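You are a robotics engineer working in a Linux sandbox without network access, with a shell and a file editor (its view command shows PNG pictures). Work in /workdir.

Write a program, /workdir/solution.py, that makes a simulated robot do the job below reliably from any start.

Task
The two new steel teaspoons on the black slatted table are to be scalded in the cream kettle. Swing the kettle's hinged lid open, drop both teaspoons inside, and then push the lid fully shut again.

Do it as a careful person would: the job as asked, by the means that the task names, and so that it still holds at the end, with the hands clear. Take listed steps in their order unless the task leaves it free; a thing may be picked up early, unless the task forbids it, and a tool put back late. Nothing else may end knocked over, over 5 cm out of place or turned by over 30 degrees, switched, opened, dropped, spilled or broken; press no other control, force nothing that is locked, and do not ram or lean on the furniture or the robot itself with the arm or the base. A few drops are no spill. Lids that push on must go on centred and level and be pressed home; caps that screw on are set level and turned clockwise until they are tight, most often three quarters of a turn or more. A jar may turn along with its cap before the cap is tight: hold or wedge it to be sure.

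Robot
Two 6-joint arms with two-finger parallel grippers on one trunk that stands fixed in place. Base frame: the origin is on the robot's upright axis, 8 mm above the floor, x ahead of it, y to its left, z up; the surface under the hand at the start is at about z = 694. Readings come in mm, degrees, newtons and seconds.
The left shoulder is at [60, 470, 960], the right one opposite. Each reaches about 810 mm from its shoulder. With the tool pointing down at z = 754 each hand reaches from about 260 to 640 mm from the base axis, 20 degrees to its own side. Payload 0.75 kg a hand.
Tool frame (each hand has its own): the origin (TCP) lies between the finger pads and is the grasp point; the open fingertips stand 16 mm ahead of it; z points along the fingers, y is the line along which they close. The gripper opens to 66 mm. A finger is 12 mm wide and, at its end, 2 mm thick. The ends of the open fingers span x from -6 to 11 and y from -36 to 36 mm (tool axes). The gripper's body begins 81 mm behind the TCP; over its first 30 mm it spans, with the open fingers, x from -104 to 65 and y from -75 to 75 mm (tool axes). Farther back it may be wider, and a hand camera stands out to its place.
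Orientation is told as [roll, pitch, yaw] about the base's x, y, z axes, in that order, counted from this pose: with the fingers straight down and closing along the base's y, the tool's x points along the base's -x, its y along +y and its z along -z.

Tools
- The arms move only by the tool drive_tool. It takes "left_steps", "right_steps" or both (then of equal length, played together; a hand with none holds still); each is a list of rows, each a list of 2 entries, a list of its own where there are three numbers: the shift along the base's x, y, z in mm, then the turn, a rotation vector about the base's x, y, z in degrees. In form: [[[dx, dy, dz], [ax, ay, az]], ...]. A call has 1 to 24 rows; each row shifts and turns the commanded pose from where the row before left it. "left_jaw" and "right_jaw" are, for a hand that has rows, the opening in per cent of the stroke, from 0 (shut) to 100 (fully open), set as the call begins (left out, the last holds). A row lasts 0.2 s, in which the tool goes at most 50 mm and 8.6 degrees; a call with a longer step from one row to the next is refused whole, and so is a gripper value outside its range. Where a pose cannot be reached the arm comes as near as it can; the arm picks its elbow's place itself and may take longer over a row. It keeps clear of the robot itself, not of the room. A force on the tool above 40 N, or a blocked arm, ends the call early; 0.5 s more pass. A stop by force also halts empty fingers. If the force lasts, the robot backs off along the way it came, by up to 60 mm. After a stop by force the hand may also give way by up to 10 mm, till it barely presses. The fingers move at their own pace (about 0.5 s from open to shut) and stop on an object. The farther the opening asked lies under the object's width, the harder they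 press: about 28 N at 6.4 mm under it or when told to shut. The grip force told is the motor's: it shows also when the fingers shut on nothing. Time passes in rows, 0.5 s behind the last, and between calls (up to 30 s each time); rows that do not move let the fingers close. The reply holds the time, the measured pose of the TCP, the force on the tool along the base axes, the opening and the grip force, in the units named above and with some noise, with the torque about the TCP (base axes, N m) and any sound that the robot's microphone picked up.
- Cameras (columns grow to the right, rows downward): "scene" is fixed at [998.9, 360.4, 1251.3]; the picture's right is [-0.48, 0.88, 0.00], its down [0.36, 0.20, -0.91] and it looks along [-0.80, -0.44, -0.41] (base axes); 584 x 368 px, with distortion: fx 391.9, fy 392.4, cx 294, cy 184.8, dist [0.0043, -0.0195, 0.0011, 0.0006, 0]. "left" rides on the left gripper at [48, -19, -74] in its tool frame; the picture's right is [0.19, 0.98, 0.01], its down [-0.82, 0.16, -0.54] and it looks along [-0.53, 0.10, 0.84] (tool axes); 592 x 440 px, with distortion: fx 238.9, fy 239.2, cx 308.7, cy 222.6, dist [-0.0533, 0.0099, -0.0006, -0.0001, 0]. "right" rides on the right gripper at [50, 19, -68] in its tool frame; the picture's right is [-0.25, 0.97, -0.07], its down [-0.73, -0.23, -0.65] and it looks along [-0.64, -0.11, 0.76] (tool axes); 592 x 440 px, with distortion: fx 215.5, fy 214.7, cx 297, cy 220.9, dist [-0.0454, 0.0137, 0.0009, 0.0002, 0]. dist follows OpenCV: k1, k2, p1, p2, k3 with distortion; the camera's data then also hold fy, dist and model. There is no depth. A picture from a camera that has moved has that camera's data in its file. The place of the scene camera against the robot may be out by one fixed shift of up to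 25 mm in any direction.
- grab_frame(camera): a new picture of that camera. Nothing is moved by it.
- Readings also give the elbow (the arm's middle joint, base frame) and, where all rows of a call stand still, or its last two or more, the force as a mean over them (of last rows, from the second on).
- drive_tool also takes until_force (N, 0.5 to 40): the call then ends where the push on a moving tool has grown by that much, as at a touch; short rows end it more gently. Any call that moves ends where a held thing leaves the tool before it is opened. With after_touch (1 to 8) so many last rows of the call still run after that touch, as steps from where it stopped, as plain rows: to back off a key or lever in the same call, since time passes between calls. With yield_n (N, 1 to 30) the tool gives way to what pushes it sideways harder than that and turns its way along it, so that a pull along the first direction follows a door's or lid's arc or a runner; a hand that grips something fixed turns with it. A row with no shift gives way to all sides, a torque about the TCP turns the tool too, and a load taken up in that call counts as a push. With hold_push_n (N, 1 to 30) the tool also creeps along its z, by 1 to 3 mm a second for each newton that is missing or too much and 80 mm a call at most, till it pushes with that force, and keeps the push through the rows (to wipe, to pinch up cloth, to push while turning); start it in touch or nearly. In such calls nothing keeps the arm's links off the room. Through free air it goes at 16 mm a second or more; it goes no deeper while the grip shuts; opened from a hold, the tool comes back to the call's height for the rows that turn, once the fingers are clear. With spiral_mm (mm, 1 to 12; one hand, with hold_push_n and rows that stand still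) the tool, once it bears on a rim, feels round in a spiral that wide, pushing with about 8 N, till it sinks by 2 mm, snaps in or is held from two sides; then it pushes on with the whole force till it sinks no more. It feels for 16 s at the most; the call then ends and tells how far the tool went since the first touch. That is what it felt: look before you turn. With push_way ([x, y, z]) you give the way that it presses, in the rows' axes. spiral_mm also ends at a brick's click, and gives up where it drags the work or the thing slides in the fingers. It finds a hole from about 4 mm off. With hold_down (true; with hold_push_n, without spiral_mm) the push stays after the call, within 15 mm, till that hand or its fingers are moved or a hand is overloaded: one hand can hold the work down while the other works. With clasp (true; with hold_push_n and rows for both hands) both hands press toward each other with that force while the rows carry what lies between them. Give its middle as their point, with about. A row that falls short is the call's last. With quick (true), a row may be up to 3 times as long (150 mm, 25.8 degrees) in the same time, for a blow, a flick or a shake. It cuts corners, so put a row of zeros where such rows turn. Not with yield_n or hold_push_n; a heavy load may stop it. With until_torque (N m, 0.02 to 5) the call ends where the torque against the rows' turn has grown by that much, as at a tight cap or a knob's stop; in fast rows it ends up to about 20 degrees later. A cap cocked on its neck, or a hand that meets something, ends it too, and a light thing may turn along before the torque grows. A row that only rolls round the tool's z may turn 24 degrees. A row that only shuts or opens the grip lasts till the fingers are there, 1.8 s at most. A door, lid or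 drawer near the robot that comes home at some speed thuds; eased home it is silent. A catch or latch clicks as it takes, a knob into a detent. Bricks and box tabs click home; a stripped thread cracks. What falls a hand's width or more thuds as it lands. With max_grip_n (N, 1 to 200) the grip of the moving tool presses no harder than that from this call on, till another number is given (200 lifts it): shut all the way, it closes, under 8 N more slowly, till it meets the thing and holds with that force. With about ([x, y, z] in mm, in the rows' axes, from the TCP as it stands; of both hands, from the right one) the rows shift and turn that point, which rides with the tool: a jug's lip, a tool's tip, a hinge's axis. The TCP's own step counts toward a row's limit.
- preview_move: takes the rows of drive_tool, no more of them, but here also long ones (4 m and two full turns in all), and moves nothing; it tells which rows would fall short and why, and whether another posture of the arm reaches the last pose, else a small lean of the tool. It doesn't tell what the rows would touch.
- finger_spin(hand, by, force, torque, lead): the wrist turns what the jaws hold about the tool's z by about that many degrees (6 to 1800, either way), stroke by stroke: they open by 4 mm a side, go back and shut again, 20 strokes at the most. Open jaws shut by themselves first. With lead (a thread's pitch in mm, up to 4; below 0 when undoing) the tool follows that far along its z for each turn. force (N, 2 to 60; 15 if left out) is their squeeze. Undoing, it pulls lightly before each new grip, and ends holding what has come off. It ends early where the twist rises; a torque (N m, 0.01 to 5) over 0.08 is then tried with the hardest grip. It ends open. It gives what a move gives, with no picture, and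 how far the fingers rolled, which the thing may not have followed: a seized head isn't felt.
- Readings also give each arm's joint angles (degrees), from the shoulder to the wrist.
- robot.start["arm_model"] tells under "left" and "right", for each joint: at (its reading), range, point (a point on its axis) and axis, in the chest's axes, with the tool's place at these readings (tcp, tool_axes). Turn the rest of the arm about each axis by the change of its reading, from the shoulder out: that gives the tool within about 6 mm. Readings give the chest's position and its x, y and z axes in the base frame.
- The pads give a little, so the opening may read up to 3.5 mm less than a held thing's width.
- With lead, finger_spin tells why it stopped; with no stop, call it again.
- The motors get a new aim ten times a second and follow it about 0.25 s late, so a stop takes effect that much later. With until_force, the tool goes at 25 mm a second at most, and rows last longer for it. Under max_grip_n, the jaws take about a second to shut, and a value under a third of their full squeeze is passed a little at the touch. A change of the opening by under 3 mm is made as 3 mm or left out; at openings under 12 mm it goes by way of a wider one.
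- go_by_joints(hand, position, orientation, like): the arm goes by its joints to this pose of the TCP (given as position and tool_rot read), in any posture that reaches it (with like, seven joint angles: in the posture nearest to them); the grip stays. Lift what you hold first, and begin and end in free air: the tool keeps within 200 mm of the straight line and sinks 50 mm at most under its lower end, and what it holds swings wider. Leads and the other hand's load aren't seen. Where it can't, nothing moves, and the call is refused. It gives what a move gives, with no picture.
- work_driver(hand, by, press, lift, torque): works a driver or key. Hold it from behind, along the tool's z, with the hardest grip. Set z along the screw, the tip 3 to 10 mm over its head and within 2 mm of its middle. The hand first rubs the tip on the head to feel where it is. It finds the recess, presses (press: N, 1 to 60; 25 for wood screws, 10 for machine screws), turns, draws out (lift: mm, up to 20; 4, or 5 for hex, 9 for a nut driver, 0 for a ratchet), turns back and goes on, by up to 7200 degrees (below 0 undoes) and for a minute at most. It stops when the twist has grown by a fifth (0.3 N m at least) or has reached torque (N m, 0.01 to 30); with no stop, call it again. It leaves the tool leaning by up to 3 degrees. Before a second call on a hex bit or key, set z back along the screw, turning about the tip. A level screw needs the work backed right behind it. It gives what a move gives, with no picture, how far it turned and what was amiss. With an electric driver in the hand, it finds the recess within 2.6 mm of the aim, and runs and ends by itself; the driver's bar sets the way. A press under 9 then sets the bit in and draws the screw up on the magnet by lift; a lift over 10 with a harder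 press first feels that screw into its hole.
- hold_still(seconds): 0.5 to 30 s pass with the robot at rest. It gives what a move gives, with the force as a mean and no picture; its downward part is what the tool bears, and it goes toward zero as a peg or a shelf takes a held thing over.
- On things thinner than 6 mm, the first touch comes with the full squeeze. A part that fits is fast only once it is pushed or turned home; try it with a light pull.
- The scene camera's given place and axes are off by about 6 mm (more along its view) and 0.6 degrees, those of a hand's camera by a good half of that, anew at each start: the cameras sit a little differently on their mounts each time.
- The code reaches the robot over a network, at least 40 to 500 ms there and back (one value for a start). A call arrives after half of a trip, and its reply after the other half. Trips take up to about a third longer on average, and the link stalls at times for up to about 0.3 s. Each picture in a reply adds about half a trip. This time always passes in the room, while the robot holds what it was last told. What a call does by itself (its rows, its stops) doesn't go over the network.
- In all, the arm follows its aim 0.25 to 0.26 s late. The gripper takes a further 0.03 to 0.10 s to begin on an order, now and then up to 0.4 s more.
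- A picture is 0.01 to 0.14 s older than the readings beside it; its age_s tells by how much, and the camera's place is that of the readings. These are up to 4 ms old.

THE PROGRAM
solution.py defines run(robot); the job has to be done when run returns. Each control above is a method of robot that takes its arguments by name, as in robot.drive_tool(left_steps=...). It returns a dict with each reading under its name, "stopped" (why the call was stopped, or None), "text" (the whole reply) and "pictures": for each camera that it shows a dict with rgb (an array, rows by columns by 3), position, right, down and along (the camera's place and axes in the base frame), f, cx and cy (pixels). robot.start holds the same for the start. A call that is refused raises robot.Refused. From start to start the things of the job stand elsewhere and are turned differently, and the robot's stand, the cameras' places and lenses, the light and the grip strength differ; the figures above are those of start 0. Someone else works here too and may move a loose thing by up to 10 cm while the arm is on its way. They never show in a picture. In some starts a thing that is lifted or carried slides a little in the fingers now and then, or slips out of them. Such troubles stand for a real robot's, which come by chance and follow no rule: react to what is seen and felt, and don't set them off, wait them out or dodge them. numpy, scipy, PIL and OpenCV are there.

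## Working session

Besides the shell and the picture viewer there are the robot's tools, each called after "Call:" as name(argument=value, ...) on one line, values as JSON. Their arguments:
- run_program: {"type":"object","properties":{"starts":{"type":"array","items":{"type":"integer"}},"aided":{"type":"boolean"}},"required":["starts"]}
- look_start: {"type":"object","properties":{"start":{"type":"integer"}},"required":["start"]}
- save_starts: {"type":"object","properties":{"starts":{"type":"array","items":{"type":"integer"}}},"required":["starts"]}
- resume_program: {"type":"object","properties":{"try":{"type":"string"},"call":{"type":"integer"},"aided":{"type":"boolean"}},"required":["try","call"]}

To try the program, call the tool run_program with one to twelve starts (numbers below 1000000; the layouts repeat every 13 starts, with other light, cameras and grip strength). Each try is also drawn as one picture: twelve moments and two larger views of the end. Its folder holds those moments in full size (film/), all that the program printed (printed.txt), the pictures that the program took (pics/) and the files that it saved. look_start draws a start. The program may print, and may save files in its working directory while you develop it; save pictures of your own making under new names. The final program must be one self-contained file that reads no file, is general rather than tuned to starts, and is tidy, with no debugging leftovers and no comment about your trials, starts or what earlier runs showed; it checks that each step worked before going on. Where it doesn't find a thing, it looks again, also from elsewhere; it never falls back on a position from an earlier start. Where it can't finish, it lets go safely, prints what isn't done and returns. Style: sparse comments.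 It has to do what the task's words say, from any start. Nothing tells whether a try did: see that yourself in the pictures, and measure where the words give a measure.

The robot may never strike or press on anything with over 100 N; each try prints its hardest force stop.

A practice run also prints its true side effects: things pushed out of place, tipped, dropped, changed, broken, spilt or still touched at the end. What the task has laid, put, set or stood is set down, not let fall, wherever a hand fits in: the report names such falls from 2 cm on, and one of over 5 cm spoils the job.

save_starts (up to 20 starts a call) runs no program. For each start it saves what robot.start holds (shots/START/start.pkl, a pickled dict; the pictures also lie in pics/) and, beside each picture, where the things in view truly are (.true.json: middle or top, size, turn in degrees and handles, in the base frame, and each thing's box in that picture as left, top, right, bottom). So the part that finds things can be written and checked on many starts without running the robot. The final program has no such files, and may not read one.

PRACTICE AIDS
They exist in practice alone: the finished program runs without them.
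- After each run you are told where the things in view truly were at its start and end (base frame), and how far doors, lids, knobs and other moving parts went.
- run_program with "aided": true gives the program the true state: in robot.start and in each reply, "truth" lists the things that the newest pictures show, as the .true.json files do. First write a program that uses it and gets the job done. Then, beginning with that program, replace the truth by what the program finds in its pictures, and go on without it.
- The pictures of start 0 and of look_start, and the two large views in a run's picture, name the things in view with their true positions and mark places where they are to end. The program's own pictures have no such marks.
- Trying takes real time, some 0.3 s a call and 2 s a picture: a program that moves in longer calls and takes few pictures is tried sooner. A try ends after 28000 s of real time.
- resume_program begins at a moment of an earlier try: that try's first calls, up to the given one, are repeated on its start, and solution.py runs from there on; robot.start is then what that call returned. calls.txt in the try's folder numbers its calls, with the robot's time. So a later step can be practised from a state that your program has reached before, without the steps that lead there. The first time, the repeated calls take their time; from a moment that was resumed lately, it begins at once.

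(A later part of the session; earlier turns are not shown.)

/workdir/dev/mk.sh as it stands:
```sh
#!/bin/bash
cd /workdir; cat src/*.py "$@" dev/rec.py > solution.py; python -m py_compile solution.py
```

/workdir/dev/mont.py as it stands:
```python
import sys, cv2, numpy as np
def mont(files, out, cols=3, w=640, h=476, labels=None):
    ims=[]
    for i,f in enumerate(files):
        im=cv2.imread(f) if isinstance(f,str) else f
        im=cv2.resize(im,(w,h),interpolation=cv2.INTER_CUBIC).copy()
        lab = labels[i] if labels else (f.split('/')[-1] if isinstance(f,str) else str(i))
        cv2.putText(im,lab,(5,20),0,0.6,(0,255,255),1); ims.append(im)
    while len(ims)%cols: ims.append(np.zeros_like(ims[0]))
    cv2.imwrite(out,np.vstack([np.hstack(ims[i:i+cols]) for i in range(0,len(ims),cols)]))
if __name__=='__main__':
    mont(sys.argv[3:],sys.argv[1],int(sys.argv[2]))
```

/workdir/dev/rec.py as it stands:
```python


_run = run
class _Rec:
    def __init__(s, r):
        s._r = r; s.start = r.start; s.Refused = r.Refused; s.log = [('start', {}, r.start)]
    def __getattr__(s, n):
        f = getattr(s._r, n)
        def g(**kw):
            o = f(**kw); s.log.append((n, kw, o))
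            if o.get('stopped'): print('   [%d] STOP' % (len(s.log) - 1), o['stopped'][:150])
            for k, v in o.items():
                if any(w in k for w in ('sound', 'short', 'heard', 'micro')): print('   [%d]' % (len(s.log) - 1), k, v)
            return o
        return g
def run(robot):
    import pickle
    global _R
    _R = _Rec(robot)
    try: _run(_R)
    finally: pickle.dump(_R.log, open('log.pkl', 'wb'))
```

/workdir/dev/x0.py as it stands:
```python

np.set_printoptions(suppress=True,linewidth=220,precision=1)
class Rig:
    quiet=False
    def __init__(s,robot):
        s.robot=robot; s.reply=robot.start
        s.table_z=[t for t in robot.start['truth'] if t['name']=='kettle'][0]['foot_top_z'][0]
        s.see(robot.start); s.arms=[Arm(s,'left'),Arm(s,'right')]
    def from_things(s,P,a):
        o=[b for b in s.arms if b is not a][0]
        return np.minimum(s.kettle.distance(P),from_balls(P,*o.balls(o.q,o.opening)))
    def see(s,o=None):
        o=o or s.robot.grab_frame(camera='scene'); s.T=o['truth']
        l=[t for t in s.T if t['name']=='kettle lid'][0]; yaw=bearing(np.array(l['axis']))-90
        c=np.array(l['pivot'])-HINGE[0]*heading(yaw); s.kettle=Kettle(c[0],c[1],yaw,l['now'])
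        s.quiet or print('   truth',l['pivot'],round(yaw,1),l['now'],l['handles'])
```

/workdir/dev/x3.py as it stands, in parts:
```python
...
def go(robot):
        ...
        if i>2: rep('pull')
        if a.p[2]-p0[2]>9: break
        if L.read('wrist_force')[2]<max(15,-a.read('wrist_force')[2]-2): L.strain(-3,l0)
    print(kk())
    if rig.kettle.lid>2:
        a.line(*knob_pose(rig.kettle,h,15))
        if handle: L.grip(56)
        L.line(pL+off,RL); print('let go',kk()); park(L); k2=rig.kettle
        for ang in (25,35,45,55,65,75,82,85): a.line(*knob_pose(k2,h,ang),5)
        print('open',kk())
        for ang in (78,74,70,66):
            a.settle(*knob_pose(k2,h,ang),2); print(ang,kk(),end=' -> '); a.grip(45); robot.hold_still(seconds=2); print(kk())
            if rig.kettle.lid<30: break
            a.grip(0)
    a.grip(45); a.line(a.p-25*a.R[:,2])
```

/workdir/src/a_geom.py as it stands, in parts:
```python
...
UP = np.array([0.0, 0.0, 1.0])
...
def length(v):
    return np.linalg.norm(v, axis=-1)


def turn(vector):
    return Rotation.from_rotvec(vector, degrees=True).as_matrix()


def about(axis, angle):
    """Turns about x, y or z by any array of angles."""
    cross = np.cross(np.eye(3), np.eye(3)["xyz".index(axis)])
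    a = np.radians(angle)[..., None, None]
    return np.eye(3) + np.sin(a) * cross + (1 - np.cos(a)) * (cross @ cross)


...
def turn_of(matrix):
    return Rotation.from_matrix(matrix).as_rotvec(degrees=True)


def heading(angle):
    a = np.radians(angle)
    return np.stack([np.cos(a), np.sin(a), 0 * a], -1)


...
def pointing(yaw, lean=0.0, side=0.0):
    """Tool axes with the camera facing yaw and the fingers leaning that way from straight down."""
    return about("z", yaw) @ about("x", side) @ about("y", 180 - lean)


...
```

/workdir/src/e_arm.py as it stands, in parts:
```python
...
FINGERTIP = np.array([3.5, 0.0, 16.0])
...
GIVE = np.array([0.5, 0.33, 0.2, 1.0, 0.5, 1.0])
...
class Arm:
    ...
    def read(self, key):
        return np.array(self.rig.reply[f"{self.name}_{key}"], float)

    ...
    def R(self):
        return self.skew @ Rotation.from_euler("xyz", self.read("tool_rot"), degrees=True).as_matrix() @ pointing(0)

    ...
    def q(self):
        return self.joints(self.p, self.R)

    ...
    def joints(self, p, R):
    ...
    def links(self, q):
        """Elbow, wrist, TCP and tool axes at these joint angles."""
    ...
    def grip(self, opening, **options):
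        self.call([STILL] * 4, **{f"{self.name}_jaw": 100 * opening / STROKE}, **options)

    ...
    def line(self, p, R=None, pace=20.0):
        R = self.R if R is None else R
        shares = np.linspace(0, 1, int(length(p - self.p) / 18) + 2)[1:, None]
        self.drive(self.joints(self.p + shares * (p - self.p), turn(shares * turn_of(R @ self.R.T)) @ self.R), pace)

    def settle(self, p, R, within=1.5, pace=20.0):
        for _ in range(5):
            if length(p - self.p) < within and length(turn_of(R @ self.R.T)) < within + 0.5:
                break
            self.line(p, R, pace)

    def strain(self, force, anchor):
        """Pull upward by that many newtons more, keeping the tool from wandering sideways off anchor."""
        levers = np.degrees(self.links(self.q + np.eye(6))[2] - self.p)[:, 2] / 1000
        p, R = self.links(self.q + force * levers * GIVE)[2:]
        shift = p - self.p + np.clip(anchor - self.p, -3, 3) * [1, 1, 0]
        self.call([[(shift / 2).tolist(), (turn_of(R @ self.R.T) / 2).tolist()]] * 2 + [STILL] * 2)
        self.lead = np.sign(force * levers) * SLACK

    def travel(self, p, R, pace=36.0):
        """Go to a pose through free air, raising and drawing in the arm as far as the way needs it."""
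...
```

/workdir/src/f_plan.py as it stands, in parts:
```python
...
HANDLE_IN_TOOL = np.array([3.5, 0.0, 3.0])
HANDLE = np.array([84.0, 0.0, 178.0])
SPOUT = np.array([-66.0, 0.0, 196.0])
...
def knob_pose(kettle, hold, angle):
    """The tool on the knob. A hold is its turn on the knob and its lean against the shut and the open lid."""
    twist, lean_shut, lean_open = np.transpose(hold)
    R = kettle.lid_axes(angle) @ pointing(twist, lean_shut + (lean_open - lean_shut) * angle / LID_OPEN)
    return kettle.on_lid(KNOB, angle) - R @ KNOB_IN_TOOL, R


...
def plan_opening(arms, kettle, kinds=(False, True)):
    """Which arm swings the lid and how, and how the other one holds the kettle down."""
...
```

```bash
cd /workdir/dev && cat > t12.py <<'E'
from lib import *
np.set_printoptions(precision=1)
class O: pass
for run,h,sl in (('005_start12','left',slice(0,99)),('005_start12','right',slice(0,99)),('006_start12','right',slice(22,44)),('009_start12','right',slice(-16,None))):
    log=pickle.load(open(f'/workdir/runs/{run}/log.pkl','rb')); out=[]
    d=log[0][2]; rig=O(); rig.robot=O(); rig.robot.start=d; rig.reply=d; rig.table_z=0; a=Arm(rig,h); p,R=a.p,a.R; q0=a.q
    for n,kw,o in log:
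        if h+'_steps' not in kw: continue
        if o['stopped']: break
        for d,w in kw[h+'_steps']: p=p+d; R=turn(w)@R
        rig.reply=o; q=a.q; P,RR=a.links(q+np.eye(6)*.01)[2:]
        J=np.hstack([(P-a.p)/1000/np.radians(.01),turn_of(RR@a.R.T)/.01]); W=np.r_[a.read('wrist_force'),a.read('wrist_torque')]
        e=a.joints(p,R)-q
        if run[2]!='5' or np.abs(q-q0).max()>.5: out.append('q %s dq %s e %s tau %s F %s'%(q[[1,2,4]].round(),np.array2string((q-q0)[[1,2,4]],precision=2),e[[1,2,4]],(-J@W)[[0,1,2,4]],W[:3].round()))
        q0=q
    print(run,h); print('\n'.join(out[sl]))
E
python t12.py
```

```text
005_start12 left
q [-19. 100.  93.] dq [-43.38  48.69 -12.  ] e [-0.1  0.8 -0.7] tau [ 1.3 -0.1  3.7  2. ] F [11. -2.  8.]
q [ 8. 84. 88.] dq [ 27.1  -15.55  -5.77] e [ 0.5  0.8 -1.3] tau [-0.2 -0.6 -4.1 -2.7] F [-11.   8.  -4.]
q [  7. 100.  70.] dq [ -1.1   15.59 -17.3 ] e [-2.   1.9 -3. ] tau [-0.4  0.2  4.9  2.9] F [15. -7.  2.]
q [33. 53. 94.] dq [ 26.02 -46.71  23.93] e [ 1.6 -2.   0.9] tau [-0.5 -2.4 -5.9 -4.2] F [-13.  19.  -7.]
q [41. 71. 68.] dq [  8.09  17.72 -25.97] e [ 0.8 -0.  -0.4] tau [-0.3  2.1  1.5  0. ] F [ 2. -1.  4.]
q [46. 76. 57.] dq [  5.55   5.09 -11.04] e [ 1.5 -1.6  0.6] tau [0.6 3.4 2.4 0.3] F [ 1. -3.  6.]
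q [36. 53. 93.] dq [-10.34 -22.71  35.65] e [-1.3 -0.8  0.3] tau [-0.5 -3.5 -2.2  0.1] F [-0.  2. -8.]
q [11. 87. 83.] dq [-25.24  33.35  -9.67] e [-0.7 -0.  -0.4] tau [0.5 0.5 5.1 3.2] F [ 11. -14.   4.]
q [ 19. 106.  52.] dq [  8.7   19.43 -30.89] e [ 2.1 -1.2 -0. ] tau [ 0.2  2.3  1.7 -0.1] F [ 1. -2.  6.]
q [ 32. 106.  42.] dq [12.39  0.24 -9.93] e [ 1.7 -1.9  0.3] tau [ 0.1 -0.1 -3.9 -2.7] F [-8.  8.  6.]
q [13. 88. 80.] dq [-18.93 -17.98  37.66] e [-0.7 -0.5 -0.1] tau [-0.5 -2.9 -1.6  0.7] F [ 2.  0. -8.]
005_start12 right
q [-19. 101.  93.] dq [-22.41  20.04  -3.49] e [-0.5  0.1 -0.3] tau [-1.2  0.1  3.9  2. ] F [11.  2.  8.]
q [ 5. 81. 94.] dq [ 24.26 -19.92   1.16] e [ 0.6 -0.6  0.1] tau [-0.2 -1.5 -5.5 -3. ] F [-13. -10. -10.]
q [13. 81. 86.] dq [ 8.25  0.07 -8.51] e [ 1.  -0.7 -0.3] tau [ 0.5 -0.9 -3.7 -2.7] F [-8. -8. -3.]
q [19. 81. 79.] dq [ 5.71  0.5  -6.72] e [ 0.9 -0.4 -0.1] tau [-0.   2.6  2.2  0.1] F [2. 2. 7.]
q [ 8. 84. 88.] dq [-10.91   2.86   9.35] e [-0.9 -0.4  0.4] tau [-0.4  0.3  4.6  3.5] F [12. 11.  3.]
q [-19.  99.  94.] dq [-26.69  14.27   5.99] e [-0.5  0.4 -0.2] tau [-1.3  0.4  4.3  2.9] F [12.  1.  8.]
006_start12 right
q [  7. 107.  59.] dq [-1.72  4.99 -0.25] e [-1.2  1.  -0.3] tau [ 1.5 -0.7  4.3  3.2] F [15.  7. -1.]
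q [  7. 107.  59.] dq [-0.02  0.07 -0.  ] e [-1.2  1.  -0.3] tau [ 1.4 -1.   3.2  2.7] F [13.  6. -2.]
q [  7. 111.  62.] dq [-0.16  4.47  2.71] e [-0.5  0.8  0.4] tau [ 1.7 -0.2  3.4  2.5] F [12.  4. -0.]
q [  8. 115.  67.] dq [1.22 3.96 5.13] e [0.9 0.6 0.9] tau [0.1 1.8 2.1 0.4] F [2. 2. 5.]
q [ 12. 118.  74.] dq [3.43 3.1  7.32] e [1.3 0.2 1. ] tau [0.2 1.8 1.9 0.1] F [2. 2. 5.]
q [ 16. 120.  82.] dq [4.14 1.98 7.2 ] e [ 1.7 -0.1  1.2] tau [0.3 1.3 1.6 0.2] F [3. 1. 4.]
q [ 16. 120.  82.] dq [ 0.06 -0.02  0.13] e [ 1.6 -0.1  1.1] tau [-0.6  0.2 -0.6 -0.1] F [-3.  1.  0.]
q [ 16. 120.  85.] dq [-0.24 -0.34  2.83] e [-0.1 -1.2  1.6] tau [-0.5 -3.  -2.2  1.3] F [-2.  1. -9.]
q [ 16. 119.  82.] dq [ 0.16 -0.45 -2.57] e [ 1.7 -1.2  0.9] tau [-2.1  1.2 -2.3 -2.3] F [-12.  -2.   3.]
q [ 16. 119.  81.] dq [ 0.34 -0.25 -0.66] e [ 1.6 -0.9  1.2] tau [-2.1  1.  -2.3 -1.9] F [-11.  -1.   2.]
q [ 16. 119.  82.] dq [0.15 0.07 0.28] e [1.3 0.  1.2] tau [0.4 1.  2.1 0.6] F [6. 3. 3.]
q [ 16. 119.  82.] dq [-0.03  0.03  0.17] e [ 1.3 -0.   1. ] tau [-0.1  1.1  0.9  0. ] F [1. 2. 3.]
q [ 13. 117.  75.] dq [-3.8  -1.79 -7.28] e [-0.4 -0.7  0.5] tau [-0.2 -3.2 -2.7  0.4] F [-2. -1. -9.]
q [  9. 114.  67.] dq [-3.48 -2.92 -7.14] e [-0.6 -0.7  0.3] tau [ 0.3 -3.6 -3.   0.3] F [-1. -2. -9.]
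q [  8. 110.  62.] dq [-1.41 -4.   -4.96] e [-0.9 -0.4 -0.1] tau [ 0.5 -3.2 -2.6 -0. ] F [-0. -2. -8.]
q [  7. 106.  59.] dq [-0.27 -4.42 -3.11] e [-0.9 -0.4 -0.2] tau [ 0.2 -3.2 -3.1 -0.6] F [-2. -2. -7.]
q [  9. 101.  60.] dq [ 1.37 -4.87  0.37] e [ 0.9 -0.6 -0.1] tau [-1.3 -1.2 -5.  -2.6] F [-13.  -6.  -4.]
q [13. 95. 63.] dq [ 3.67 -5.74  3.43] e [ 0.7 -0.5 -0.7] tau [-0.4 -1.3 -5.1 -2.8] F [-12.  -9.  -3.]
q [17. 89. 68.] dq [ 4.45 -6.11  5.04] e [ 0.4 -0.3 -0.9] tau [-0.3 -2.  -5.7 -3. ] F [-13. -10.  -5.]
q [17. 89. 68.] dq [ 0.03 -0.05  0.1 ] e [ 0.3 -0.2 -1. ] tau [ 0.1 -1.3 -2.7 -1.1] F [-6. -5. -4.]
q [22. 82. 76.] dq [ 4.97 -7.01  7.31] e [ 0.1 -0.1 -0.9] tau [ 0.5 -1.7 -5.7 -3.3] F [-13. -12.  -4.]
q [22. 82. 76.] dq [0.05 0.07 0.06] e [-1.1  1.3 -1.9] tau [-0.1  1.6  3.8  1.9] F [8. 7. 4.]
009_start12 right
q [17. 89. 70.] dq [-0.03 -0.32  0.07] e [-1.5  0.3 -1.4] tau [ 0.2 -3.3 -3.2 -0.7] F [-3. -3. -8.]
q [18. 91. 65.] dq [ 1.29  2.71 -4.41] e [ 0.2  0.8 -1.3] tau [0.5 2.2 2.4 0.5] F [4. 2. 5.]
q [18. 91. 65.] dq [0.26 0.04 0.12] e [ 0.2 -0.2 -1. ] tau [-1.  -1.2 -4.6 -2.6] F [-12.  -7.  -2.]
q [18. 91. 66.] dq [ 0.04 -0.64  0.28] e [ 0.1 -0.2 -1. ] tau [-0.4 -1.5 -5.2 -3. ] F [-12.  -9.  -3.]
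q [18. 91. 66.] dq [ 0.01 -0.03 -0.02] e [ 0.1 -0.2 -1. ] tau [ 0.1 -0.5 -2.6 -1.9] F [-6. -5.  0.]
q [18. 91. 66.] dq [ 0.04 -0.07  0.08] e [-0.4 -0.3 -1.1] tau [-0.7 -3.7 -7.2 -3.1] F [-15. -10.  -8.]
q [18. 90. 66.] dq [ 0.24 -0.41  0.53] e [-1.1 -0.  -1.7] tau [-1.  -4.4 -8.9 -4.1] F [-18. -12. -10.]
q [18. 90. 66.] dq [0. 0. 0.] e [-1.5 -0.2 -1.7] tau [ 0.  -5.6 -8.6 -3.8] F [-13. -12. -11.]
q [18. 90. 66.] dq [-0.04  0.06 -0.11] e [-1.9 -0.4 -1.7] tau [ 0.1 -7.1 -9.8 -3.9] F [-14. -12. -15.]
q [18. 90. 66.] dq [ 0.   -0.03  0.02] e [-2.4 -0.5 -1.8] tau [ 0.4 -6.8 -6.6 -2. ] F [ -4.  -5. -14.]
q [18. 90. 66.] dq [0. 0. 0.] e [-2.8 -0.7 -1.8] tau [ 0.6 -8.8 -8.4 -2.4] F [ -6.  -7. -18.]
q [18. 90. 66.] dq [ 0.03 -0.01 -0.14] e [-3.3 -0.8 -1.7] tau [-0.  -9.3 -9.1 -2.6] F [ -8.  -7. -19.]
q [18. 90. 66.] dq [-0.04 -0.01 -0.19] e [-3.8 -0.8 -1.6] tau [ 0.6 -8.1 -4.6 -0.2] F [  4.   1. -17.]
q [18. 90. 66.] dq [ 0.02 -0.05  0.03] e [-4.5 -0.6 -1.8] tau [ 0.4 -9.7 -5.6  0.2] F [  3.   1. -21.]
q [18. 90. 66.] dq [-0.   -0.   -0.03] e [-5.2 -0.4 -1.9] tau [  0.2 -10.   -2.7   2.2] F [ 12.   9. -22.]
q [18. 90. 66.] dq [ 0.05 -0.06 -0.12] e [-5.9 -0.1 -2. ] tau [ 1.3 -7.7  3.2  5.2] F [ 26.  17. -17.]
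```

```bash
cd /workdir && python - <<'E'
s=open('src/e_arm.py').read()
s=s.replace("np.clip(anchor - self.p, -3, 3) * [1, 1, 0]","0 * anchor")
open('src/e_arm.py','w').write(s)
s=open('dev/x3.py').read()
a=s.index("        for ang in (25,35"); b=s.index("    a.grip(45); a.line(a.p-25")
s=s[:a]+s[b:]
open('dev/x3.py','w').write(s)
E
dev/mk.sh dev/x0.py dev/x3.py
```

```text
(no output)
```

Call:
run_program(starts=[12,10,1,3], aided=true)

```text
start 12: the program ran to its end; ended at 60 s after 37 calls; force stops 0; side effects: none; picture: runs/010_start12/film.png
truly, at the start (base frame, mm): kettle lid middle [409.0, -189.0, 903.0], turned to -0.0 degrees (shut 0.0, open 82.0); teaspoon middle [392.0, 54.0, 712.0], turned -32.0 degrees; kettle middle [409.0, -217.0, 802.0], turned -89.0 degrees; teaspoon middle [353.0, 176.0, 712.0], turned 26.0 degrees; kettle switch middle [313.0, -242.0, 726.0], turned to -0.0 degrees (shut 0.0, open 14.0); paper cup middle [375.0, -591.0, 761.0], turned -105.0 degrees; burnt milk pan middle [605.0, -540.0, 754.0], turned -43.0 degrees
truly, at the end (base frame, mm): kettle lid middle [416.0, -193.0, 906.0], turned to 2.9 degrees (shut 0.0, open 82.0); teaspoon middle [392.0, 54.0, 712.0], turned -32.0 degrees; kettle middle [417.0, -221.0, 802.0], turned -88.0 degrees; teaspoon middle [353.0, 176.0, 712.0], turned 26.0 degrees; kettle switch middle [321.0, -249.0, 726.0], turned to 0.0 degrees (shut 0.0, open 14.0); oil dish middle [681.0, -260.0, 727.0], turned -75.0 degrees; burnt milk pan middle [605.0, -540.0, 754.0], turned -43.0 degrees; sauce ladle sleeve middle [635.0, 104.0, 711.0]
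truly, parts that move: kettle lid turns from 0 (shut) to 82 (open) degrees: -0 at the start, -0 to 21 on the way, 2.9 at the end; kettle switch turns from 0 (shut) to 14 (open) degrees: -0 at the start, -0 to -0 on the way, 0 at the end
0.17 right [  0. -10.   0.] False
held [1. 0. 0.] 0.0 lid -0.0
press 2 grip 33 R [ 0.2 -0.1  0. ] [-9. -5. -0.] 22.7 L [ 0.4 -0.4 -0.1] [-0.  3. 20.]
pull R [ 1.7 -0.6  4. ] [-4. -5. -5.] 22.7 L [ 1.3  0.3 -0.1] [-1.  6. 22.]
pull R [ 1.8 -0.6  4. ] [-10. -10. -12.] 22.7 L [ 1.4  0.4 -0.1] [-1.  7. 21.]
pull R [ 2.4 -0.6  5.6] [ -3.  -3. -10.] 22.7 L [1.7 0.9 0.1] [-2.  6. 22.]
pull R [ 4.2 -1.   9. ] [ -6.  -8. -13.] 22.7 L [2.7 1.4 0. ] [-2.  8. 21.]
pull R [ 6.2 -0.9 12.3] [ -0.  -4. -10.] 22.7 L [4.2 2.1 0.2] [-3.  9. 24.]
[5.8 2.  0. ] 1.1 lid 8.5
let go [5.6 6.9 0. ] 2.3 lid 19.5

start 10: the program ran to its end; ended at 15 s after 6 calls; force stops 0; side effects: none; picture: runs/010_start10/film.png
truly, at the start (base frame, mm): kettle lid middle [450.0, -201.0, 891.0], turned to -0.0 degrees (shut 0.0, open 82.0); teaspoon middle [370.0, 98.0, 699.0], turned 104.0 degrees; kettle middle [454.0, -174.0, 790.0], turned 82.0 degrees; teaspoon middle [421.0, 276.0, 699.0], turned -101.0 degrees; kettle switch middle [553.0, -163.0, 714.0], turned to -0.0 degrees (shut 0.0, open 14.0)
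truly, at the end (base frame, mm): kettle lid middle [504.0, -183.0, 891.0], turned to -0.0 degrees (shut 0.0, open 82.0); teaspoon middle [370.0, 98.0, 699.0], turned 104.0 degrees; kettle middle [509.0, -156.0, 790.0], turned 81.0 degrees; teaspoon middle [421.0, 276.0, 699.0], turned -101.0 degrees; kettle switch middle [608.0, -147.0, 714.0], turned to 0.0 degrees (shut 0.0, open 14.0); sauce ladle sleeve middle [701.0, 104.0, 699.0]; flat brush sleeve middle [775.0, 33.0, 700.0]; oil dish middle [773.0, -221.0, 715.0], turned -115.0 degrees; paper cup middle [471.0, -645.0, 748.0], turned -94.0 degrees
truly, parts that move: kettle lid turns from 0 (shut) to 82 (open) degrees: -0 at the start, -0 to -0 on the way, -0 at the end; kettle switch turns from 0 (shut) to 14 (open) degrees: -0 at the start, -0 to -0 on the way, 0 at the end
0.75 right [-45.  10.  60.] True
moved

start 1: the program ran to its end; ended at 14 s after 6 calls; force stops 0; side effects: kettle was pushed out of place; kettle is still touched; kettle lid is still touched; picture: runs/010_start1/film.png
truly, at the start (base frame, mm): kettle lid middle [367.0, -168.0, 904.0], turned to -0.0 degrees (shut 0.0, open 82.0); teaspoon middle [359.0, 71.0, 712.0], turned -68.0 degrees; kettle middle [391.0, -154.0, 803.0], turned 32.0 degrees; teaspoon middle [365.0, 280.0, 712.0], turned -1.0 degrees; kettle switch middle [462.0, -223.0, 727.0], turned to -0.0 degrees (shut 0.0, open 14.0)
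truly, at the end (base frame, mm): kettle lid middle [426.0, -109.0, 913.0], turned to -0.0 degrees (shut 0.0, open 82.0); teaspoon middle [359.0, 71.0, 712.0], turned -68.0 degrees; kettle middle [455.0, -122.0, 813.0], turned 13.0 degrees; teaspoon middle [365.0, 280.0, 712.0], turned -1.0 degrees; kettle switch middle [501.0, -223.0, 755.0], turned to 0.0 degrees (shut 0.0, open 14.0); burnt milk pan middle [725.0, -452.0, 754.0], turned -73.0 degrees; sauce ladle sleeve middle [613.0, 173.0, 712.0]; flat brush sleeve middle [697.0, 114.0, 713.0]
truly, parts that move: kettle lid turns from 0 (shut) to 82 (open) degrees: -0 at the start, -0 to -0 on the way, -0 at the end; kettle switch turns from 0 (shut) to 14 (open) degrees: -0 at the start, -0 to -0 on the way, 0 at the end
1.04 left [-90.  50.  50.] True
moved

start 3: the program ran to its end; ended at 58 s after 34 calls; force stops 0; side effects: none; picture: runs/010_start3/film.png
truly, at the start (base frame, mm): kettle lid middle [485.0, -35.0, 904.0], turned to -0.0 degrees (shut 0.0, open 82.0); teaspoon middle [382.0, 187.0, 712.0], turned -56.0 degrees; kettle middle [478.0, -62.0, 803.0], turned -104.0 degrees; teaspoon middle [306.0, 234.0, 712.0], turned -86.0 degrees; paper cup middle [571.0, -572.0, 761.0], turned -92.0 degrees; kettle switch middle [378.0, -62.0, 727.0], turned to -0.0 degrees (shut 0.0, open 14.0)
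truly, at the end (base frame, mm): kettle lid middle [486.0, -23.0, 907.0], turned to 2.9 degrees (shut 0.0, open 82.0); teaspoon middle [382.0, 187.0, 712.0], turned -56.0 degrees; kettle middle [478.0, -50.0, 803.0], turned -105.0 degrees; teaspoon middle [306.0, 234.0, 712.0], turned -86.0 degrees; kettle switch middle [379.0, -49.0, 727.0], turned to 0.0 degrees (shut 0.0, open 14.0); oil dish middle [732.0, -128.0, 728.0], turned -103.0 degrees; sauce ladle sleeve middle [654.0, 204.0, 712.0]; flat brush sleeve middle [740.0, 148.0, 713.0]; burnt milk pan middle [673.0, -380.0, 754.0], turned -35.0 degrees
truly, parts that move: kettle lid turns from 0 (shut) to 82 (open) degrees: -0 at the start, -0 to 19.1 on the way, 2.9 at the end; kettle switch turns from 0 (shut) to 14 (open) degrees: -0 at the start, -0 to -0 on the way, 0 at the end
0.22 right [  0. -30.  10.] False
held [0. 0. 0.] 0.0 lid -0.0
press 1 grip 29 R [ 0.1 -0.1 -0.1] [-12. -12.  -1.] 22.7 L [-0.2 -0.1  0. ] [-4.  2. 16.]
pull R [2.4 1.6 5.1] [-2. -5. -6.] 22.7 L [ 1.8  2.  -0.1] [-2.  4. 18.]
pull R [3.1 2.8 8. ] [ -5.  -7. -10.] 22.7 L [ 2.7  3.  -0.5] [-1.  5. 17.]
pull R [ 5.3  5.  14.1] [ -3.  -6. -12.] 22.3 L [ 4.2  5.  -1.4] [ 0.  4. 15.]
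[4.6 7.9 0. ] -0.6 lid 9.5
let go [0.6 9.9 0. ] -0.6 lid 18.4
```

View /workdir/runs/010_start1/film.png

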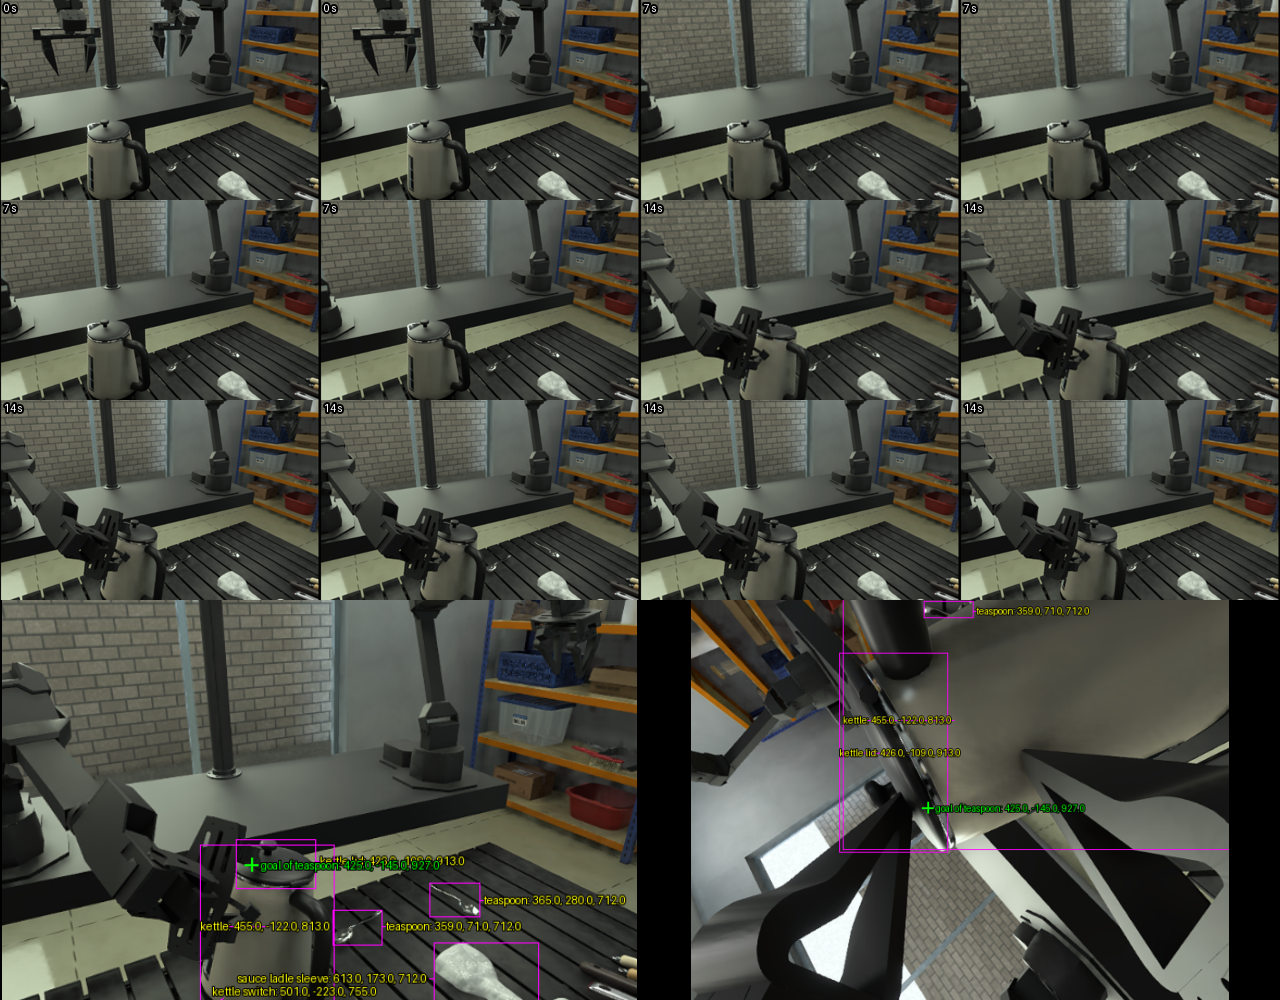

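```bash
cd /workdir/dev && cat > t13.py <<'E'
from lib import *
np.set_printoptions(precision=1)
for run in sys.argv[1:]:
    log=pickle.load(open(f'/workdir/runs/{run}/log.pkl','rb')); print(run); on=False; c=np.zeros(3)
    for i,(n,kw,o) in enumerate(log):
        if kw.get('right_jaw')==0 : on=True
        if on and n=='drive_tool':
            if 'right_steps' in kw: c+=np.array(kw['right_steps'])[:,0].sum(0)
            print(i,o['time_s'],'cmd',c,np.array(o['right_position']),np.array(o['right_wrist_force']),np.array(o['left_position']),o['right_gripper_width'],o.get('heard',''))
E
python t13.py 009_start12 010_start12
```

```text
009_start12
20 34.0 cmd [0. 0. 0.] [ 408.6 -176.9  933.3] [-5.8 -5.3  0.3] [ 407.7 -105.9  907.9] 22.7 
21 35.5 cmd [0. 0. 0.] [ 408.7 -177.   933.2] [-6.  -4.6  0.2] [ 407.9 -106.   907.8] 22.7 
22 37.0 cmd [0. 0. 0.] [ 408.7 -177.   933.2] [-5.2 -5.4 -0.8] [ 408.  -105.9  907.8] 22.7 
23 38.4 cmd [0. 0. 0.] [ 408.7 -177.   933.2] [-5.1 -5.9  0.5] [ 408.1 -105.9  907.8] 22.7 
24 39.9 cmd [0.7 1.  4.6] [ 408.7 -177.   933.3] [-14.6  -9.9  -8.4] [ 408.1 -105.9  907.8] 22.7 
25 41.4 cmd [1.4 2.1 9.2] [ 408.8 -176.9  933.4] [-18.4 -12.2  -9.5] [ 408.1 -105.8  907.8] 22.7 
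26 42.9 cmd [ 2.1  3.  13.8] [ 408.8 -176.9  933.4] [-13.2 -11.6 -11.1] [ 408.1 -105.8  907.8] 22.7 
27 44.4 cmd [ 2.7  3.9 18.3] [ 408.9 -176.9  933.4] [-14.1 -12.5 -14.7] [ 408.1 -105.8  907.8] 22.7 
28 45.9 cmd [ 3.2  4.8 22.9] [ 408.9 -176.8  933.5] [ -4.4  -5.4 -13.6] [ 408.1 -105.8  907.8] 22.7 
29 47.4 cmd [ 3.7  5.6 27.5] [ 408.9 -176.8  933.5] [ -5.8  -7.2 -18. ] [ 408.1 -105.7  907.8] 22.7 
30 48.9 cmd [ 4.2  6.5 32.1] [ 409.2 -176.3  933.4] [ -7.6  -6.9 -19.3] [ 408.5 -105.6  907.7] 22.7 
31 50.4 cmd [ 4.4  6.8 36.7] [ 409.7 -175.7  933.9] [  4.2   1.  -16.6] [ 408.7 -105.3  907.7] 22.7 
32 51.9 cmd [ 4.1  6.5 41.3] [ 409.8 -175.6  934. ] [  3.    1.  -21.3] [ 408.7 -105.3  907.7] 22.7 
33 53.4 cmd [ 3.8  6.1 46. ] [ 409.9 -175.5  934.1] [ 12.    9.1 -22.1] [ 408.8 -105.2  907.7] 22.7 
34 54.9 cmd [ 3.8  6.1 46. ] [ 409.9 -175.5  934.1] [ 12.    7.  -21.6] [ 408.8 -105.2  907.7] 22.7 
35 56.5 cmd [ 3.3  5.7 50.6] [ 410.5 -175.1  934.1] [ 26.   17.2 -17.4] [ 409.3 -105.2  907.5] 22.7 
36 58.0 cmd [ 2.2  4.8 55.2] [ 410.5 -175.6  933.8] [3.  3.4 0.6] [ 409.  -105.7  908. ] 22.7 
010_start12
19 32.5 cmd [0. 0. 0.] [ 408.9 -178.2  932.3] [-10.5  -6.3  -0.3] [ 408.9 -105.6  907.9] 22.7 
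20 34.0 cmd [0. 0. 0.] [ 409.  -178.3  932.3] [-9.5 -5.8 -0.9] [ 409.1 -106.   907.8] 22.7 
21 35.5 cmd [0. 0. 0.] [ 409.1 -178.3  932.3] [-8.6 -4.3 -1.1] [ 409.2 -106.   907.8] 22.7 
22 37.0 cmd [0. 0. 0.] [ 409.1 -178.3  932.3] [-9.2 -5.4 -0.2] [ 409.3 -106.   907.8] 22.7 
23 38.4 cmd [0.8 0.9 4.6] [ 409.1 -178.3  932.4] [-15.1  -9.5  -8.5] [ 409.3 -106.   907.8] 22.7 
24 39.9 cmd [1.6 1.9 9.1] [ 409.1 -178.4  932.4] [-12.1  -7.5 -10.4] [ 409.3 -106.   907.8] 22.7 
25 41.4 cmd [ 2.5  2.8 13.7] [ 410.  -178.7  935.9] [1.8 0.7 0.1] [ 410.  -105.4  907.8] 22.7 
26 42.9 cmd [ 3.3  3.7 18.3] [ 410.6 -178.8  936.3] [-4.  -5.1 -5.3] [ 410.2 -105.3  907.8] 22.7 
27 44.4 cmd [ 4.   4.6 22.9] [ 410.7 -178.8  936.3] [-10.3  -9.6 -12.1] [ 410.3 -105.2  907.8] 22.7 
28 45.9 cmd [ 4.8  5.5 27.5] [ 411.3 -178.8  937.9] [ -3.2  -3.4 -10. ] [ 410.6 -104.7  908. ] 22.7 
29 47.4 cmd [ 5.6  6.4 32.1] [ 413.1 -179.2  941.3] [ -6.3  -7.6 -13. ] [ 411.6 -104.2  907.9] 22.7 
30 48.9 cmd [ 6.4  7.3 36.7] [ 415.1 -179.1  944.6] [-0.5 -4.4 -9.9] [ 413.1 -103.5  908.1] 22.7 
32 50.5 cmd [ 1.4 -1.8 36.9] [ 416.4 -186.3  953.9] [15.1  4.5 -2.5] [ 413.  -103.5  908. ] 22.7 
33 51.7 cmd [ 1.4 -1.8 36.9] [ 414.9 -182.3  957.7] [11.7  5.5 -2.7] [410.  -99.1 907.6] 22.7 
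35 57.3 cmd [ 1.4 -1.8 36.9] [ 415.3 -181.9  959.8] [11.2  3.8 -3.4] [ 321.3  538.  1125.7] 22.7 
36 59.0 cmd [ 1.4 -1.8 36.9] [ 415.2 -181.5  960.6] [ 8.3  3.4 -3.4] [ 320.2  538.5 1125.4] 44.8 
37 60.3 cmd [  4.2 -11.3  68.7] [ 414.7 -189.3  989.1] [-1.8  1.1 -8.1] [ 320.1  538.5 1125.4] 44.8 
```

```bash
cd /workdir && cat > dev/x4.py <<'E'
def run(robot):
    try: go(robot)
    except Trouble as e: print('TROUBLE',e)
def go(robot):
    Rig.quiet=True; rig=Rig(robot)
    def park(b): b.travel(np.array([330,540*b.side,420.]),pointing(75*b.side,20))
    for b in rig.arms: park(b)
    for _ in range(2):
        rig.see(); k=rig.kettle; c,a,h,L,handle,RL=plan_opening(rig.arms,k)
        def hp(): k=rig.kettle; return k.p+k.R@(HANDLE if handle else SPOUT)-RL@(HANDLE_IN_TOOL if handle else FINGERTIP)
        L.grip(0); L.travel(hp()+45*UP,RL); robot.hold_still(seconds=1); rig.see()
        if length(rig.kettle.p-k.p)<10: break
        print('moved')
    pL=hp(); L.settle(pL+18*UP,RL,3); L.settle(pL+2*UP,RL)
    p,R=knob_pose(k,h,0); a.travel(p-50*R[:,2],R); a.grip(45)
    for i in range(8):
        L.strain(-4,pL)
        if L.read('wrist_force')[2]>16: break
    for ge in (.2,.2,.4,.1,.4):
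        GIVE[2]=ge
        rig.see(); p,R=knob_pose(rig.kettle,h,0); a.settle(p-20*R[:,2],R,3); a.settle(p,R); a.grip(0); p0=a.p; out=[]
        for i in range(12):
            a.strain(2,p0); out.append('%.0f/%.0f'%(a.read('wrist_force')@heading(a.q[0]),a.read('wrist_force')[2]))
            if a.p[2]-p0[2]>2.5: break
        rig.see(); print(ge,'steps',i+1,a.p-p0,'lid',rig.kettle.lid,' '.join(out),a.read('wrist_torque').round(2).tolist())
        for j in range((i+2)//3): a.strain(-6,p0)
        a.grip(45); p,R=knob_pose(rig.kettle,h,0); a.line(p,R)
        for j in range(8):
            a.strain(-3,p0)
            if a.read('wrist_force')[2]>16: break
    a.line(a.p+40*UP); L.line(L.p+60*UP)
E
dev/mk.sh dev/x0.py dev/x4.py
```

```text
(no output)
```

Call:
run_program(starts=[12,12,25], aided=true)

```text
start 12: the program ran to its end; ended at 208 s after 146 calls; force stops 0; side effects: none; picture: runs/011_start12/film.png
truly, at the start (base frame, mm): kettle lid middle [409.0, -189.0, 903.0], turned to -0.0 degrees (shut 0.0, open 82.0); teaspoon middle [392.0, 54.0, 712.0], turned -32.0 degrees; kettle middle [409.0, -217.0, 802.0], turned -89.0 degrees; teaspoon middle [353.0, 176.0, 712.0], turned 26.0 degrees; kettle switch middle [313.0, -242.0, 726.0], turned to -0.0 degrees (shut 0.0, open 14.0); paper cup middle [375.0, -591.0, 761.0], turned -105.0 degrees; burnt milk pan middle [605.0, -540.0, 754.0], turned -43.0 degrees
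truly, at the end (base frame, mm): kettle lid middle [413.0, -184.0, 903.0], turned to -0.0 degrees (shut 0.0, open 82.0); teaspoon middle [392.0, 54.0, 712.0], turned -32.0 degrees; kettle middle [415.0, -212.0, 802.0], turned -84.0 degrees; teaspoon middle [353.0, 176.0, 712.0], turned 26.0 degrees; kettle switch middle [322.0, -246.0, 726.0], turned to 0.0 degrees (shut 0.0, open 14.0); sauce ladle sleeve middle [635.0, 104.0, 711.0]; oil dish middle [681.0, -260.0, 727.0], turned -75.0 degrees; flat brush sleeve middle [709.0, 34.0, 712.0]; burnt milk pan middle [605.0, -540.0, 754.0], turned -43.0 degrees
truly, parts that move: kettle lid turns from 0 (shut) to 82 (open) degrees: -0 at the start, -0 to 5.8 on the way, -0 at the end; kettle switch turns from 0 (shut) to 14 (open) degrees: -0 at the start, -0 to -0 on the way, 0 at the end
0.2 steps 12 [0.3 0.1 0.3] lid 0.1 3/6 -4/-2 -2/-2 2/-2 2/-2 -10/-9 -6/-8 -10/-13 -10/-15 -9/-14 -8/-17 -9/-20 [-0.04, 0.03, 0.11]
0.2 steps 9 [ 1.5 -0.1  4.5] lid 3.2 -6/-0 2/1 -16/-6 -4/-2 -18/-13 -11/-12 -8/-10 -11/-13 -6/-10 [-0.26, -0.04, 0.11]
0.4 steps 4 [2.3 0.1 4.3] lid 5.8 -9/-0 -13/-3 -4/-0 -14/-8 [-0.03, 0.42, 0.14]
0.1 steps 6 [ 0.2 -1.   2.6] lid 4.9 15/-1 9/-4 0/-9 13/-5 1/-11 6/-10 [0.42, -0.06, -0.03]
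   [119] heard click
0.4 steps 7 [4.3 1.2 5.6] lid 3.3 -12/1 -17/-3 -10/-3 -5/-4 -25/-15 -17/-12 -9/-8 [-0.42, 0.59, 0.35]

start 25: the program ran to its end; ended at 208 s after 153 calls; force stops 0; side effects: none; picture: runs/011_start25/film.png
truly, at the start (base frame, mm): kettle lid middle [409.0, -189.0, 896.0], turned to -0.0 degrees (shut 0.0, open 82.0); teaspoon middle [392.0, 54.0, 704.0], turned -32.0 degrees; kettle middle [409.0, -217.0, 795.0], turned -89.0 degrees; teaspoon middle [353.0, 177.0, 704.0], turned 26.0 degrees; kettle switch middle [313.0, -242.0, 719.0], turned to -0.0 degrees (shut 0.0, open 14.0)
truly, at the end (base frame, mm): kettle lid middle [414.0, -188.0, 896.0], turned to -0.0 degrees (shut 0.0, open 82.0); teaspoon middle [392.0, 54.0, 704.0], turned -32.0 degrees; kettle middle [415.0, -215.0, 795.0], turned -87.0 degrees; teaspoon middle [353.0, 177.0, 704.0], turned 26.0 degrees; kettle switch middle [320.0, -245.0, 719.0], turned to 0.0 degrees (shut 0.0, open 14.0); sauce ladle sleeve middle [635.0, 105.0, 704.0]; oil dish middle [681.0, -260.0, 720.0], turned -75.0 degrees; flat brush sleeve middle [709.0, 34.0, 705.0]; burnt milk pan middle [605.0, -539.0, 747.0], turned -43.0 degrees
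truly, parts that move: kettle lid turns from 0 (shut) to 82 (open) degrees: -0 at the start, -0 to 6.6 on the way, -0 at the end; kettle switch turns from 0 (shut) to 14 (open) degrees: -0 at the start, -0 to -0 on the way, 0 at the end
0.2 steps 10 [4.4 0.4 6.3] lid 3.8 -7/-0 -16/-3 -4/-1 -5/-3 -18/-12 -6/-8 -11/-12 -4/-12 -11/-15 -4/-10 [-0.3, 0.21, 0.09]
0.2 steps 7 [ 1.9 -1.6  9. ] lid 6.6 7/-6 18/-2 12/-5 18/-6 14/-11 13/-11 -0/-9 [0.16, -0.05, 0.01]
   [76] heard click
0.4 steps 5 [ 1.4 -0.6  5.1] lid 3.8 12/-1 -0/-10 7/-10 -6/-15 -9/-12 [0.23, -0.03, -0.04]
0.1 steps 9 [1.6 0.1 4.3] lid 2.9 -11/-1 -19/-8 -16/-8 -7/-6 -5/-7 -12/-13 -2/-10 -7/-12 -12/-12 [0.24, -0.02, 0.01]
0.4 steps 3 [ 0.9 -0.2  3.2] lid 2.5 -5/-5 -13/-8 -5/-3 [-0.4, 0.29, 0.07]
```

```bash
cd /workdir/dev && cat > t13.py <<'E'
from lib import *
import matplotlib; matplotlib.use('Agg'); import matplotlib.pyplot as plt
E
python t13.py 2>&1 | tail -1; cat > t13.py <<'E'
from lib import *
np.set_printoptions(precision=1)
class O: pass
for run in sys.argv[1:]:
    log=pickle.load(open(f'/workdir/runs/{run}/log.pkl','rb')); print(run); h='right'
    d=log[0][2]; rig=O(); rig.robot=O(); rig.robot.start=d; rig.reply=d; rig.table_z=0; a=Arm(rig,h); p,R=a.p,a.R; z0=None; out=[]
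    for i,(n,kw,o) in enumerate(log):
        if h+'_steps' not in kw: continue
        if o['stopped']: break
        for d,w in kw[h+'_steps']: p=p+d; R=turn(w)@R
        rig.reply=o; q=a.q; e=a.joints(p,R)-q; B=about('z',q[0])
        s='%d e %s rot %s ej %s F %s T %s'%(i,(p-a.p)@B,turn_of(R@a.R.T)@B,e[[1,2,4]],(a.read('wrist_force')@B).round(),a.read('wrist_torque'))
        if kw.get('right_jaw')==0 and a.opening>15: z0=a.p[2]; print(' grip',s); out=[]
        elif z0:
            if kw[h+'_steps'][0][0][2]<0: print('   NO',out[-1]); z0=None
            elif a.p[2]-z0>2.4: print('   before',out[-1] if out else ''); z0=None
            else: out.append(s)
    if z0: print('   NO',out[-5],'\n   NO',out[-1])
E
python t13.py 008_start12 009_start12 010_start12 011_start12 011_start25
```

```text
ModuleNotFoundError: No module named 'matplotlib'
008_start12
 grip 21 e [ 2.5  0.9 -1.6] rot [ 1.1 -1.   0.1] ej [-0.1  0.5 -1.4] F [-9. -0.  3.] T [-0.2  0.2  0. ]
   NO 36 e [ 1.5 -6.  19.1] rot [ 1.  -2.8 -0. ] ej [-2.5  0.2 -0.4] F [  3.   3. -15.] T [ 0.2 -0.6 -0.1] 
   NO 40 e [ 3.  -9.7 29.1] rot [ 0.6 -4.3 -0.6] ej [-3.6 -0.2 -0.5] F [  6.   6. -21.] T [ 0.1 -0.6 -0. ]
009_start12
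 grip 20 e [4.7 0.1 1.1] rot [ 1.1 -1.2 -0. ] ej [ 0.1 -0.2 -1. ] F [-8. -1.  0.] T [-0.1  0.4  0.1]
   NO 30 e [11.1  2.7 33.1] rot [ 1.8 -6.  -0.3] ej [-3.3 -0.8 -1.7] F [-10.  -1. -19.] T [-0.2  0.1  0.2] 
   NO 35 e [ 8.1  2.4 50.9] rot [ 2.  -8.2 -0.7] ej [-5.9 -0.1 -2. ] F [ 31.  -2. -17.] T [-0.5  0.4  0.3]
010_start12
 grip 19 e [ 5.  -1.9  3.7] rot [ 0.9 -1.6 -0.1] ej [-0.3 -0.1 -1.1] F [-12.   1.  -0.] T [ 0.  -0.3 -0.1]
   before 24 e [ 7.4 -1.1 12.7] rot [ 1.2 -3.1 -0.2] ej [-1.2 -0.3 -1.4] F [-14.   1. -10.] T [ 0.2 -0.2 -0. ]
011_start12
 grip 21 e [ 1.2  1.  -5.4] rot [ 1.3 -0.6  0.3] ej [ 0.3  0.8 -1.5] F [7. 0. 5.] T [-0.2  0.1  0.1]
   NO 33 e [10.7  3.2 31. ] rot [ 1.7 -5.6 -0.1] ej [-3.1 -0.8 -1.6] F [ -9.  -2. -20.] T [-0.   0.   0.1]
 grip 52 e [3.3 3.1 0.7] rot [ 1.2 -1.1  0.2] ej [-0.1  0.2 -1.1] F [-16.  -1.  -0.] T [ 0.2 -0.3 -0. ]
   before 60 e [ 9.8  4.2 24.3] rot [ 1.6 -4.8  0. ] ej [-2.4 -0.7 -1.6] F [-11.  -2. -13.] T [-0.2  0.4  0. ]
 grip 78 e [ 5.7 -1.2  8.1] rot [ 1.1 -2.2 -0.3] ej [-0.7 -0.2 -1.1] F [-8.  1.  0.] T [ 0.3 -0.2 -0.1]
   before 81 e [ 9.4  0.2 17.3] rot [ 1.3 -3.8 -0.4] ej [-1.6 -0.6 -1.5] F [-4.  1. -0.] T [-0.4  0.6  0.2]
 grip 100 e [0.5 3.  9.1] rot [ 1.1 -1.8 -0.1] ej [-1.5  0.7 -0.9] F [11. -2.  0.] T [ 0.1 -0.  -0. ]
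   before 105 e [ 3.1  4.3 21.4] rot [ 1.4 -3.6 -0. ] ej [-2.8  0.3 -1.1] F [  1.  -2. -11.] T [ 0.1 -0.3  0.1]
 grip 126 e [ 4.  -2.2  0.3] rot [ 1.1 -1.2 -0.2] ej [-0.   0.2 -1.2] F [-19.   1.   1.] T [ 0.3 -0.3 -0.1]
   before 132 e [11.1 -0.9 21.8] rot [ 1.5 -4.5 -0.7] ej [-1.9 -0.9 -1.5] F [-17.   1. -12.] T [-0.4  0.3  0.1]
011_start25
 grip 25 e [ 4.4 -1.  -0.9] rot [ 1.2 -1.4 -0.3] ej [ 0.   0.3 -1.6] F [-3.  0.  5.] T [-0.2  0.4  0.1]
   before 34 e [10.2  1.4 25.7] rot [ 1.5 -4.9 -0.3] ej [-2.5 -0.7 -1.5] F [-11.   1. -15.] T [-0.3  0.   0.1]
 grip 57 e [ 2.  -1.2 10.9] rot [ 1.2 -2.4 -0.1] ej [-1.7  0.8 -1.3] F [13. -1.  0.] T [ 0.   0.2 -0. ]
   before 63 e [ 7.3 -0.1 29. ] rot [ 1.5 -5.  -0.2] ej [-3.3 -0.2 -1.3] F [ 13.   0. -11.] T [-0.1  0.2  0.1]
 grip 86 e [ 2.8  1.2 11.3] rot [ 1.3 -2.1  0. ] ej [-1.4  0.2 -0.7] F [13. -1. -1.] T [0.1 0.2 0. ]
   before 90 e [ 8.8  2.  25.9] rot [ 1.4 -4.4 -0.2] ej [-2.5 -0.8 -0.9] F [ -6.   0. -15.] T [ 0.1 -0.2 -0.1]
 grip 111 e [ 5.4  1.9 -0.8] rot [ 1.2 -1.1 -0.2] ej [ 0.4 -0.2 -1.1] F [-15.  -1.   0.] T [ 0.2 -0.1 -0. ]
   before 119 e [ 9.7  3.4 20.6] rot [ 1.7 -4.2 -0.3] ej [-1.9 -0.7 -1.5] F [ -7.  -2. -12.] T [-0.2  0.4  0.1]
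 grip 139 e [6.6 2.5 7.5] rot [ 1.4 -1.8 -0.1] ej [-0.3 -0.7 -0.6] F [ 6. -2.  0.] T [-0.1  0.3  0. ]
   before 141 e [ 9.5  3.  13.9] rot [ 1.6 -3.1 -0.1] ej [-0.9 -0.9 -1.1] F [-13.  -2.  -8.] T [-0.   0.3  0. ]
```

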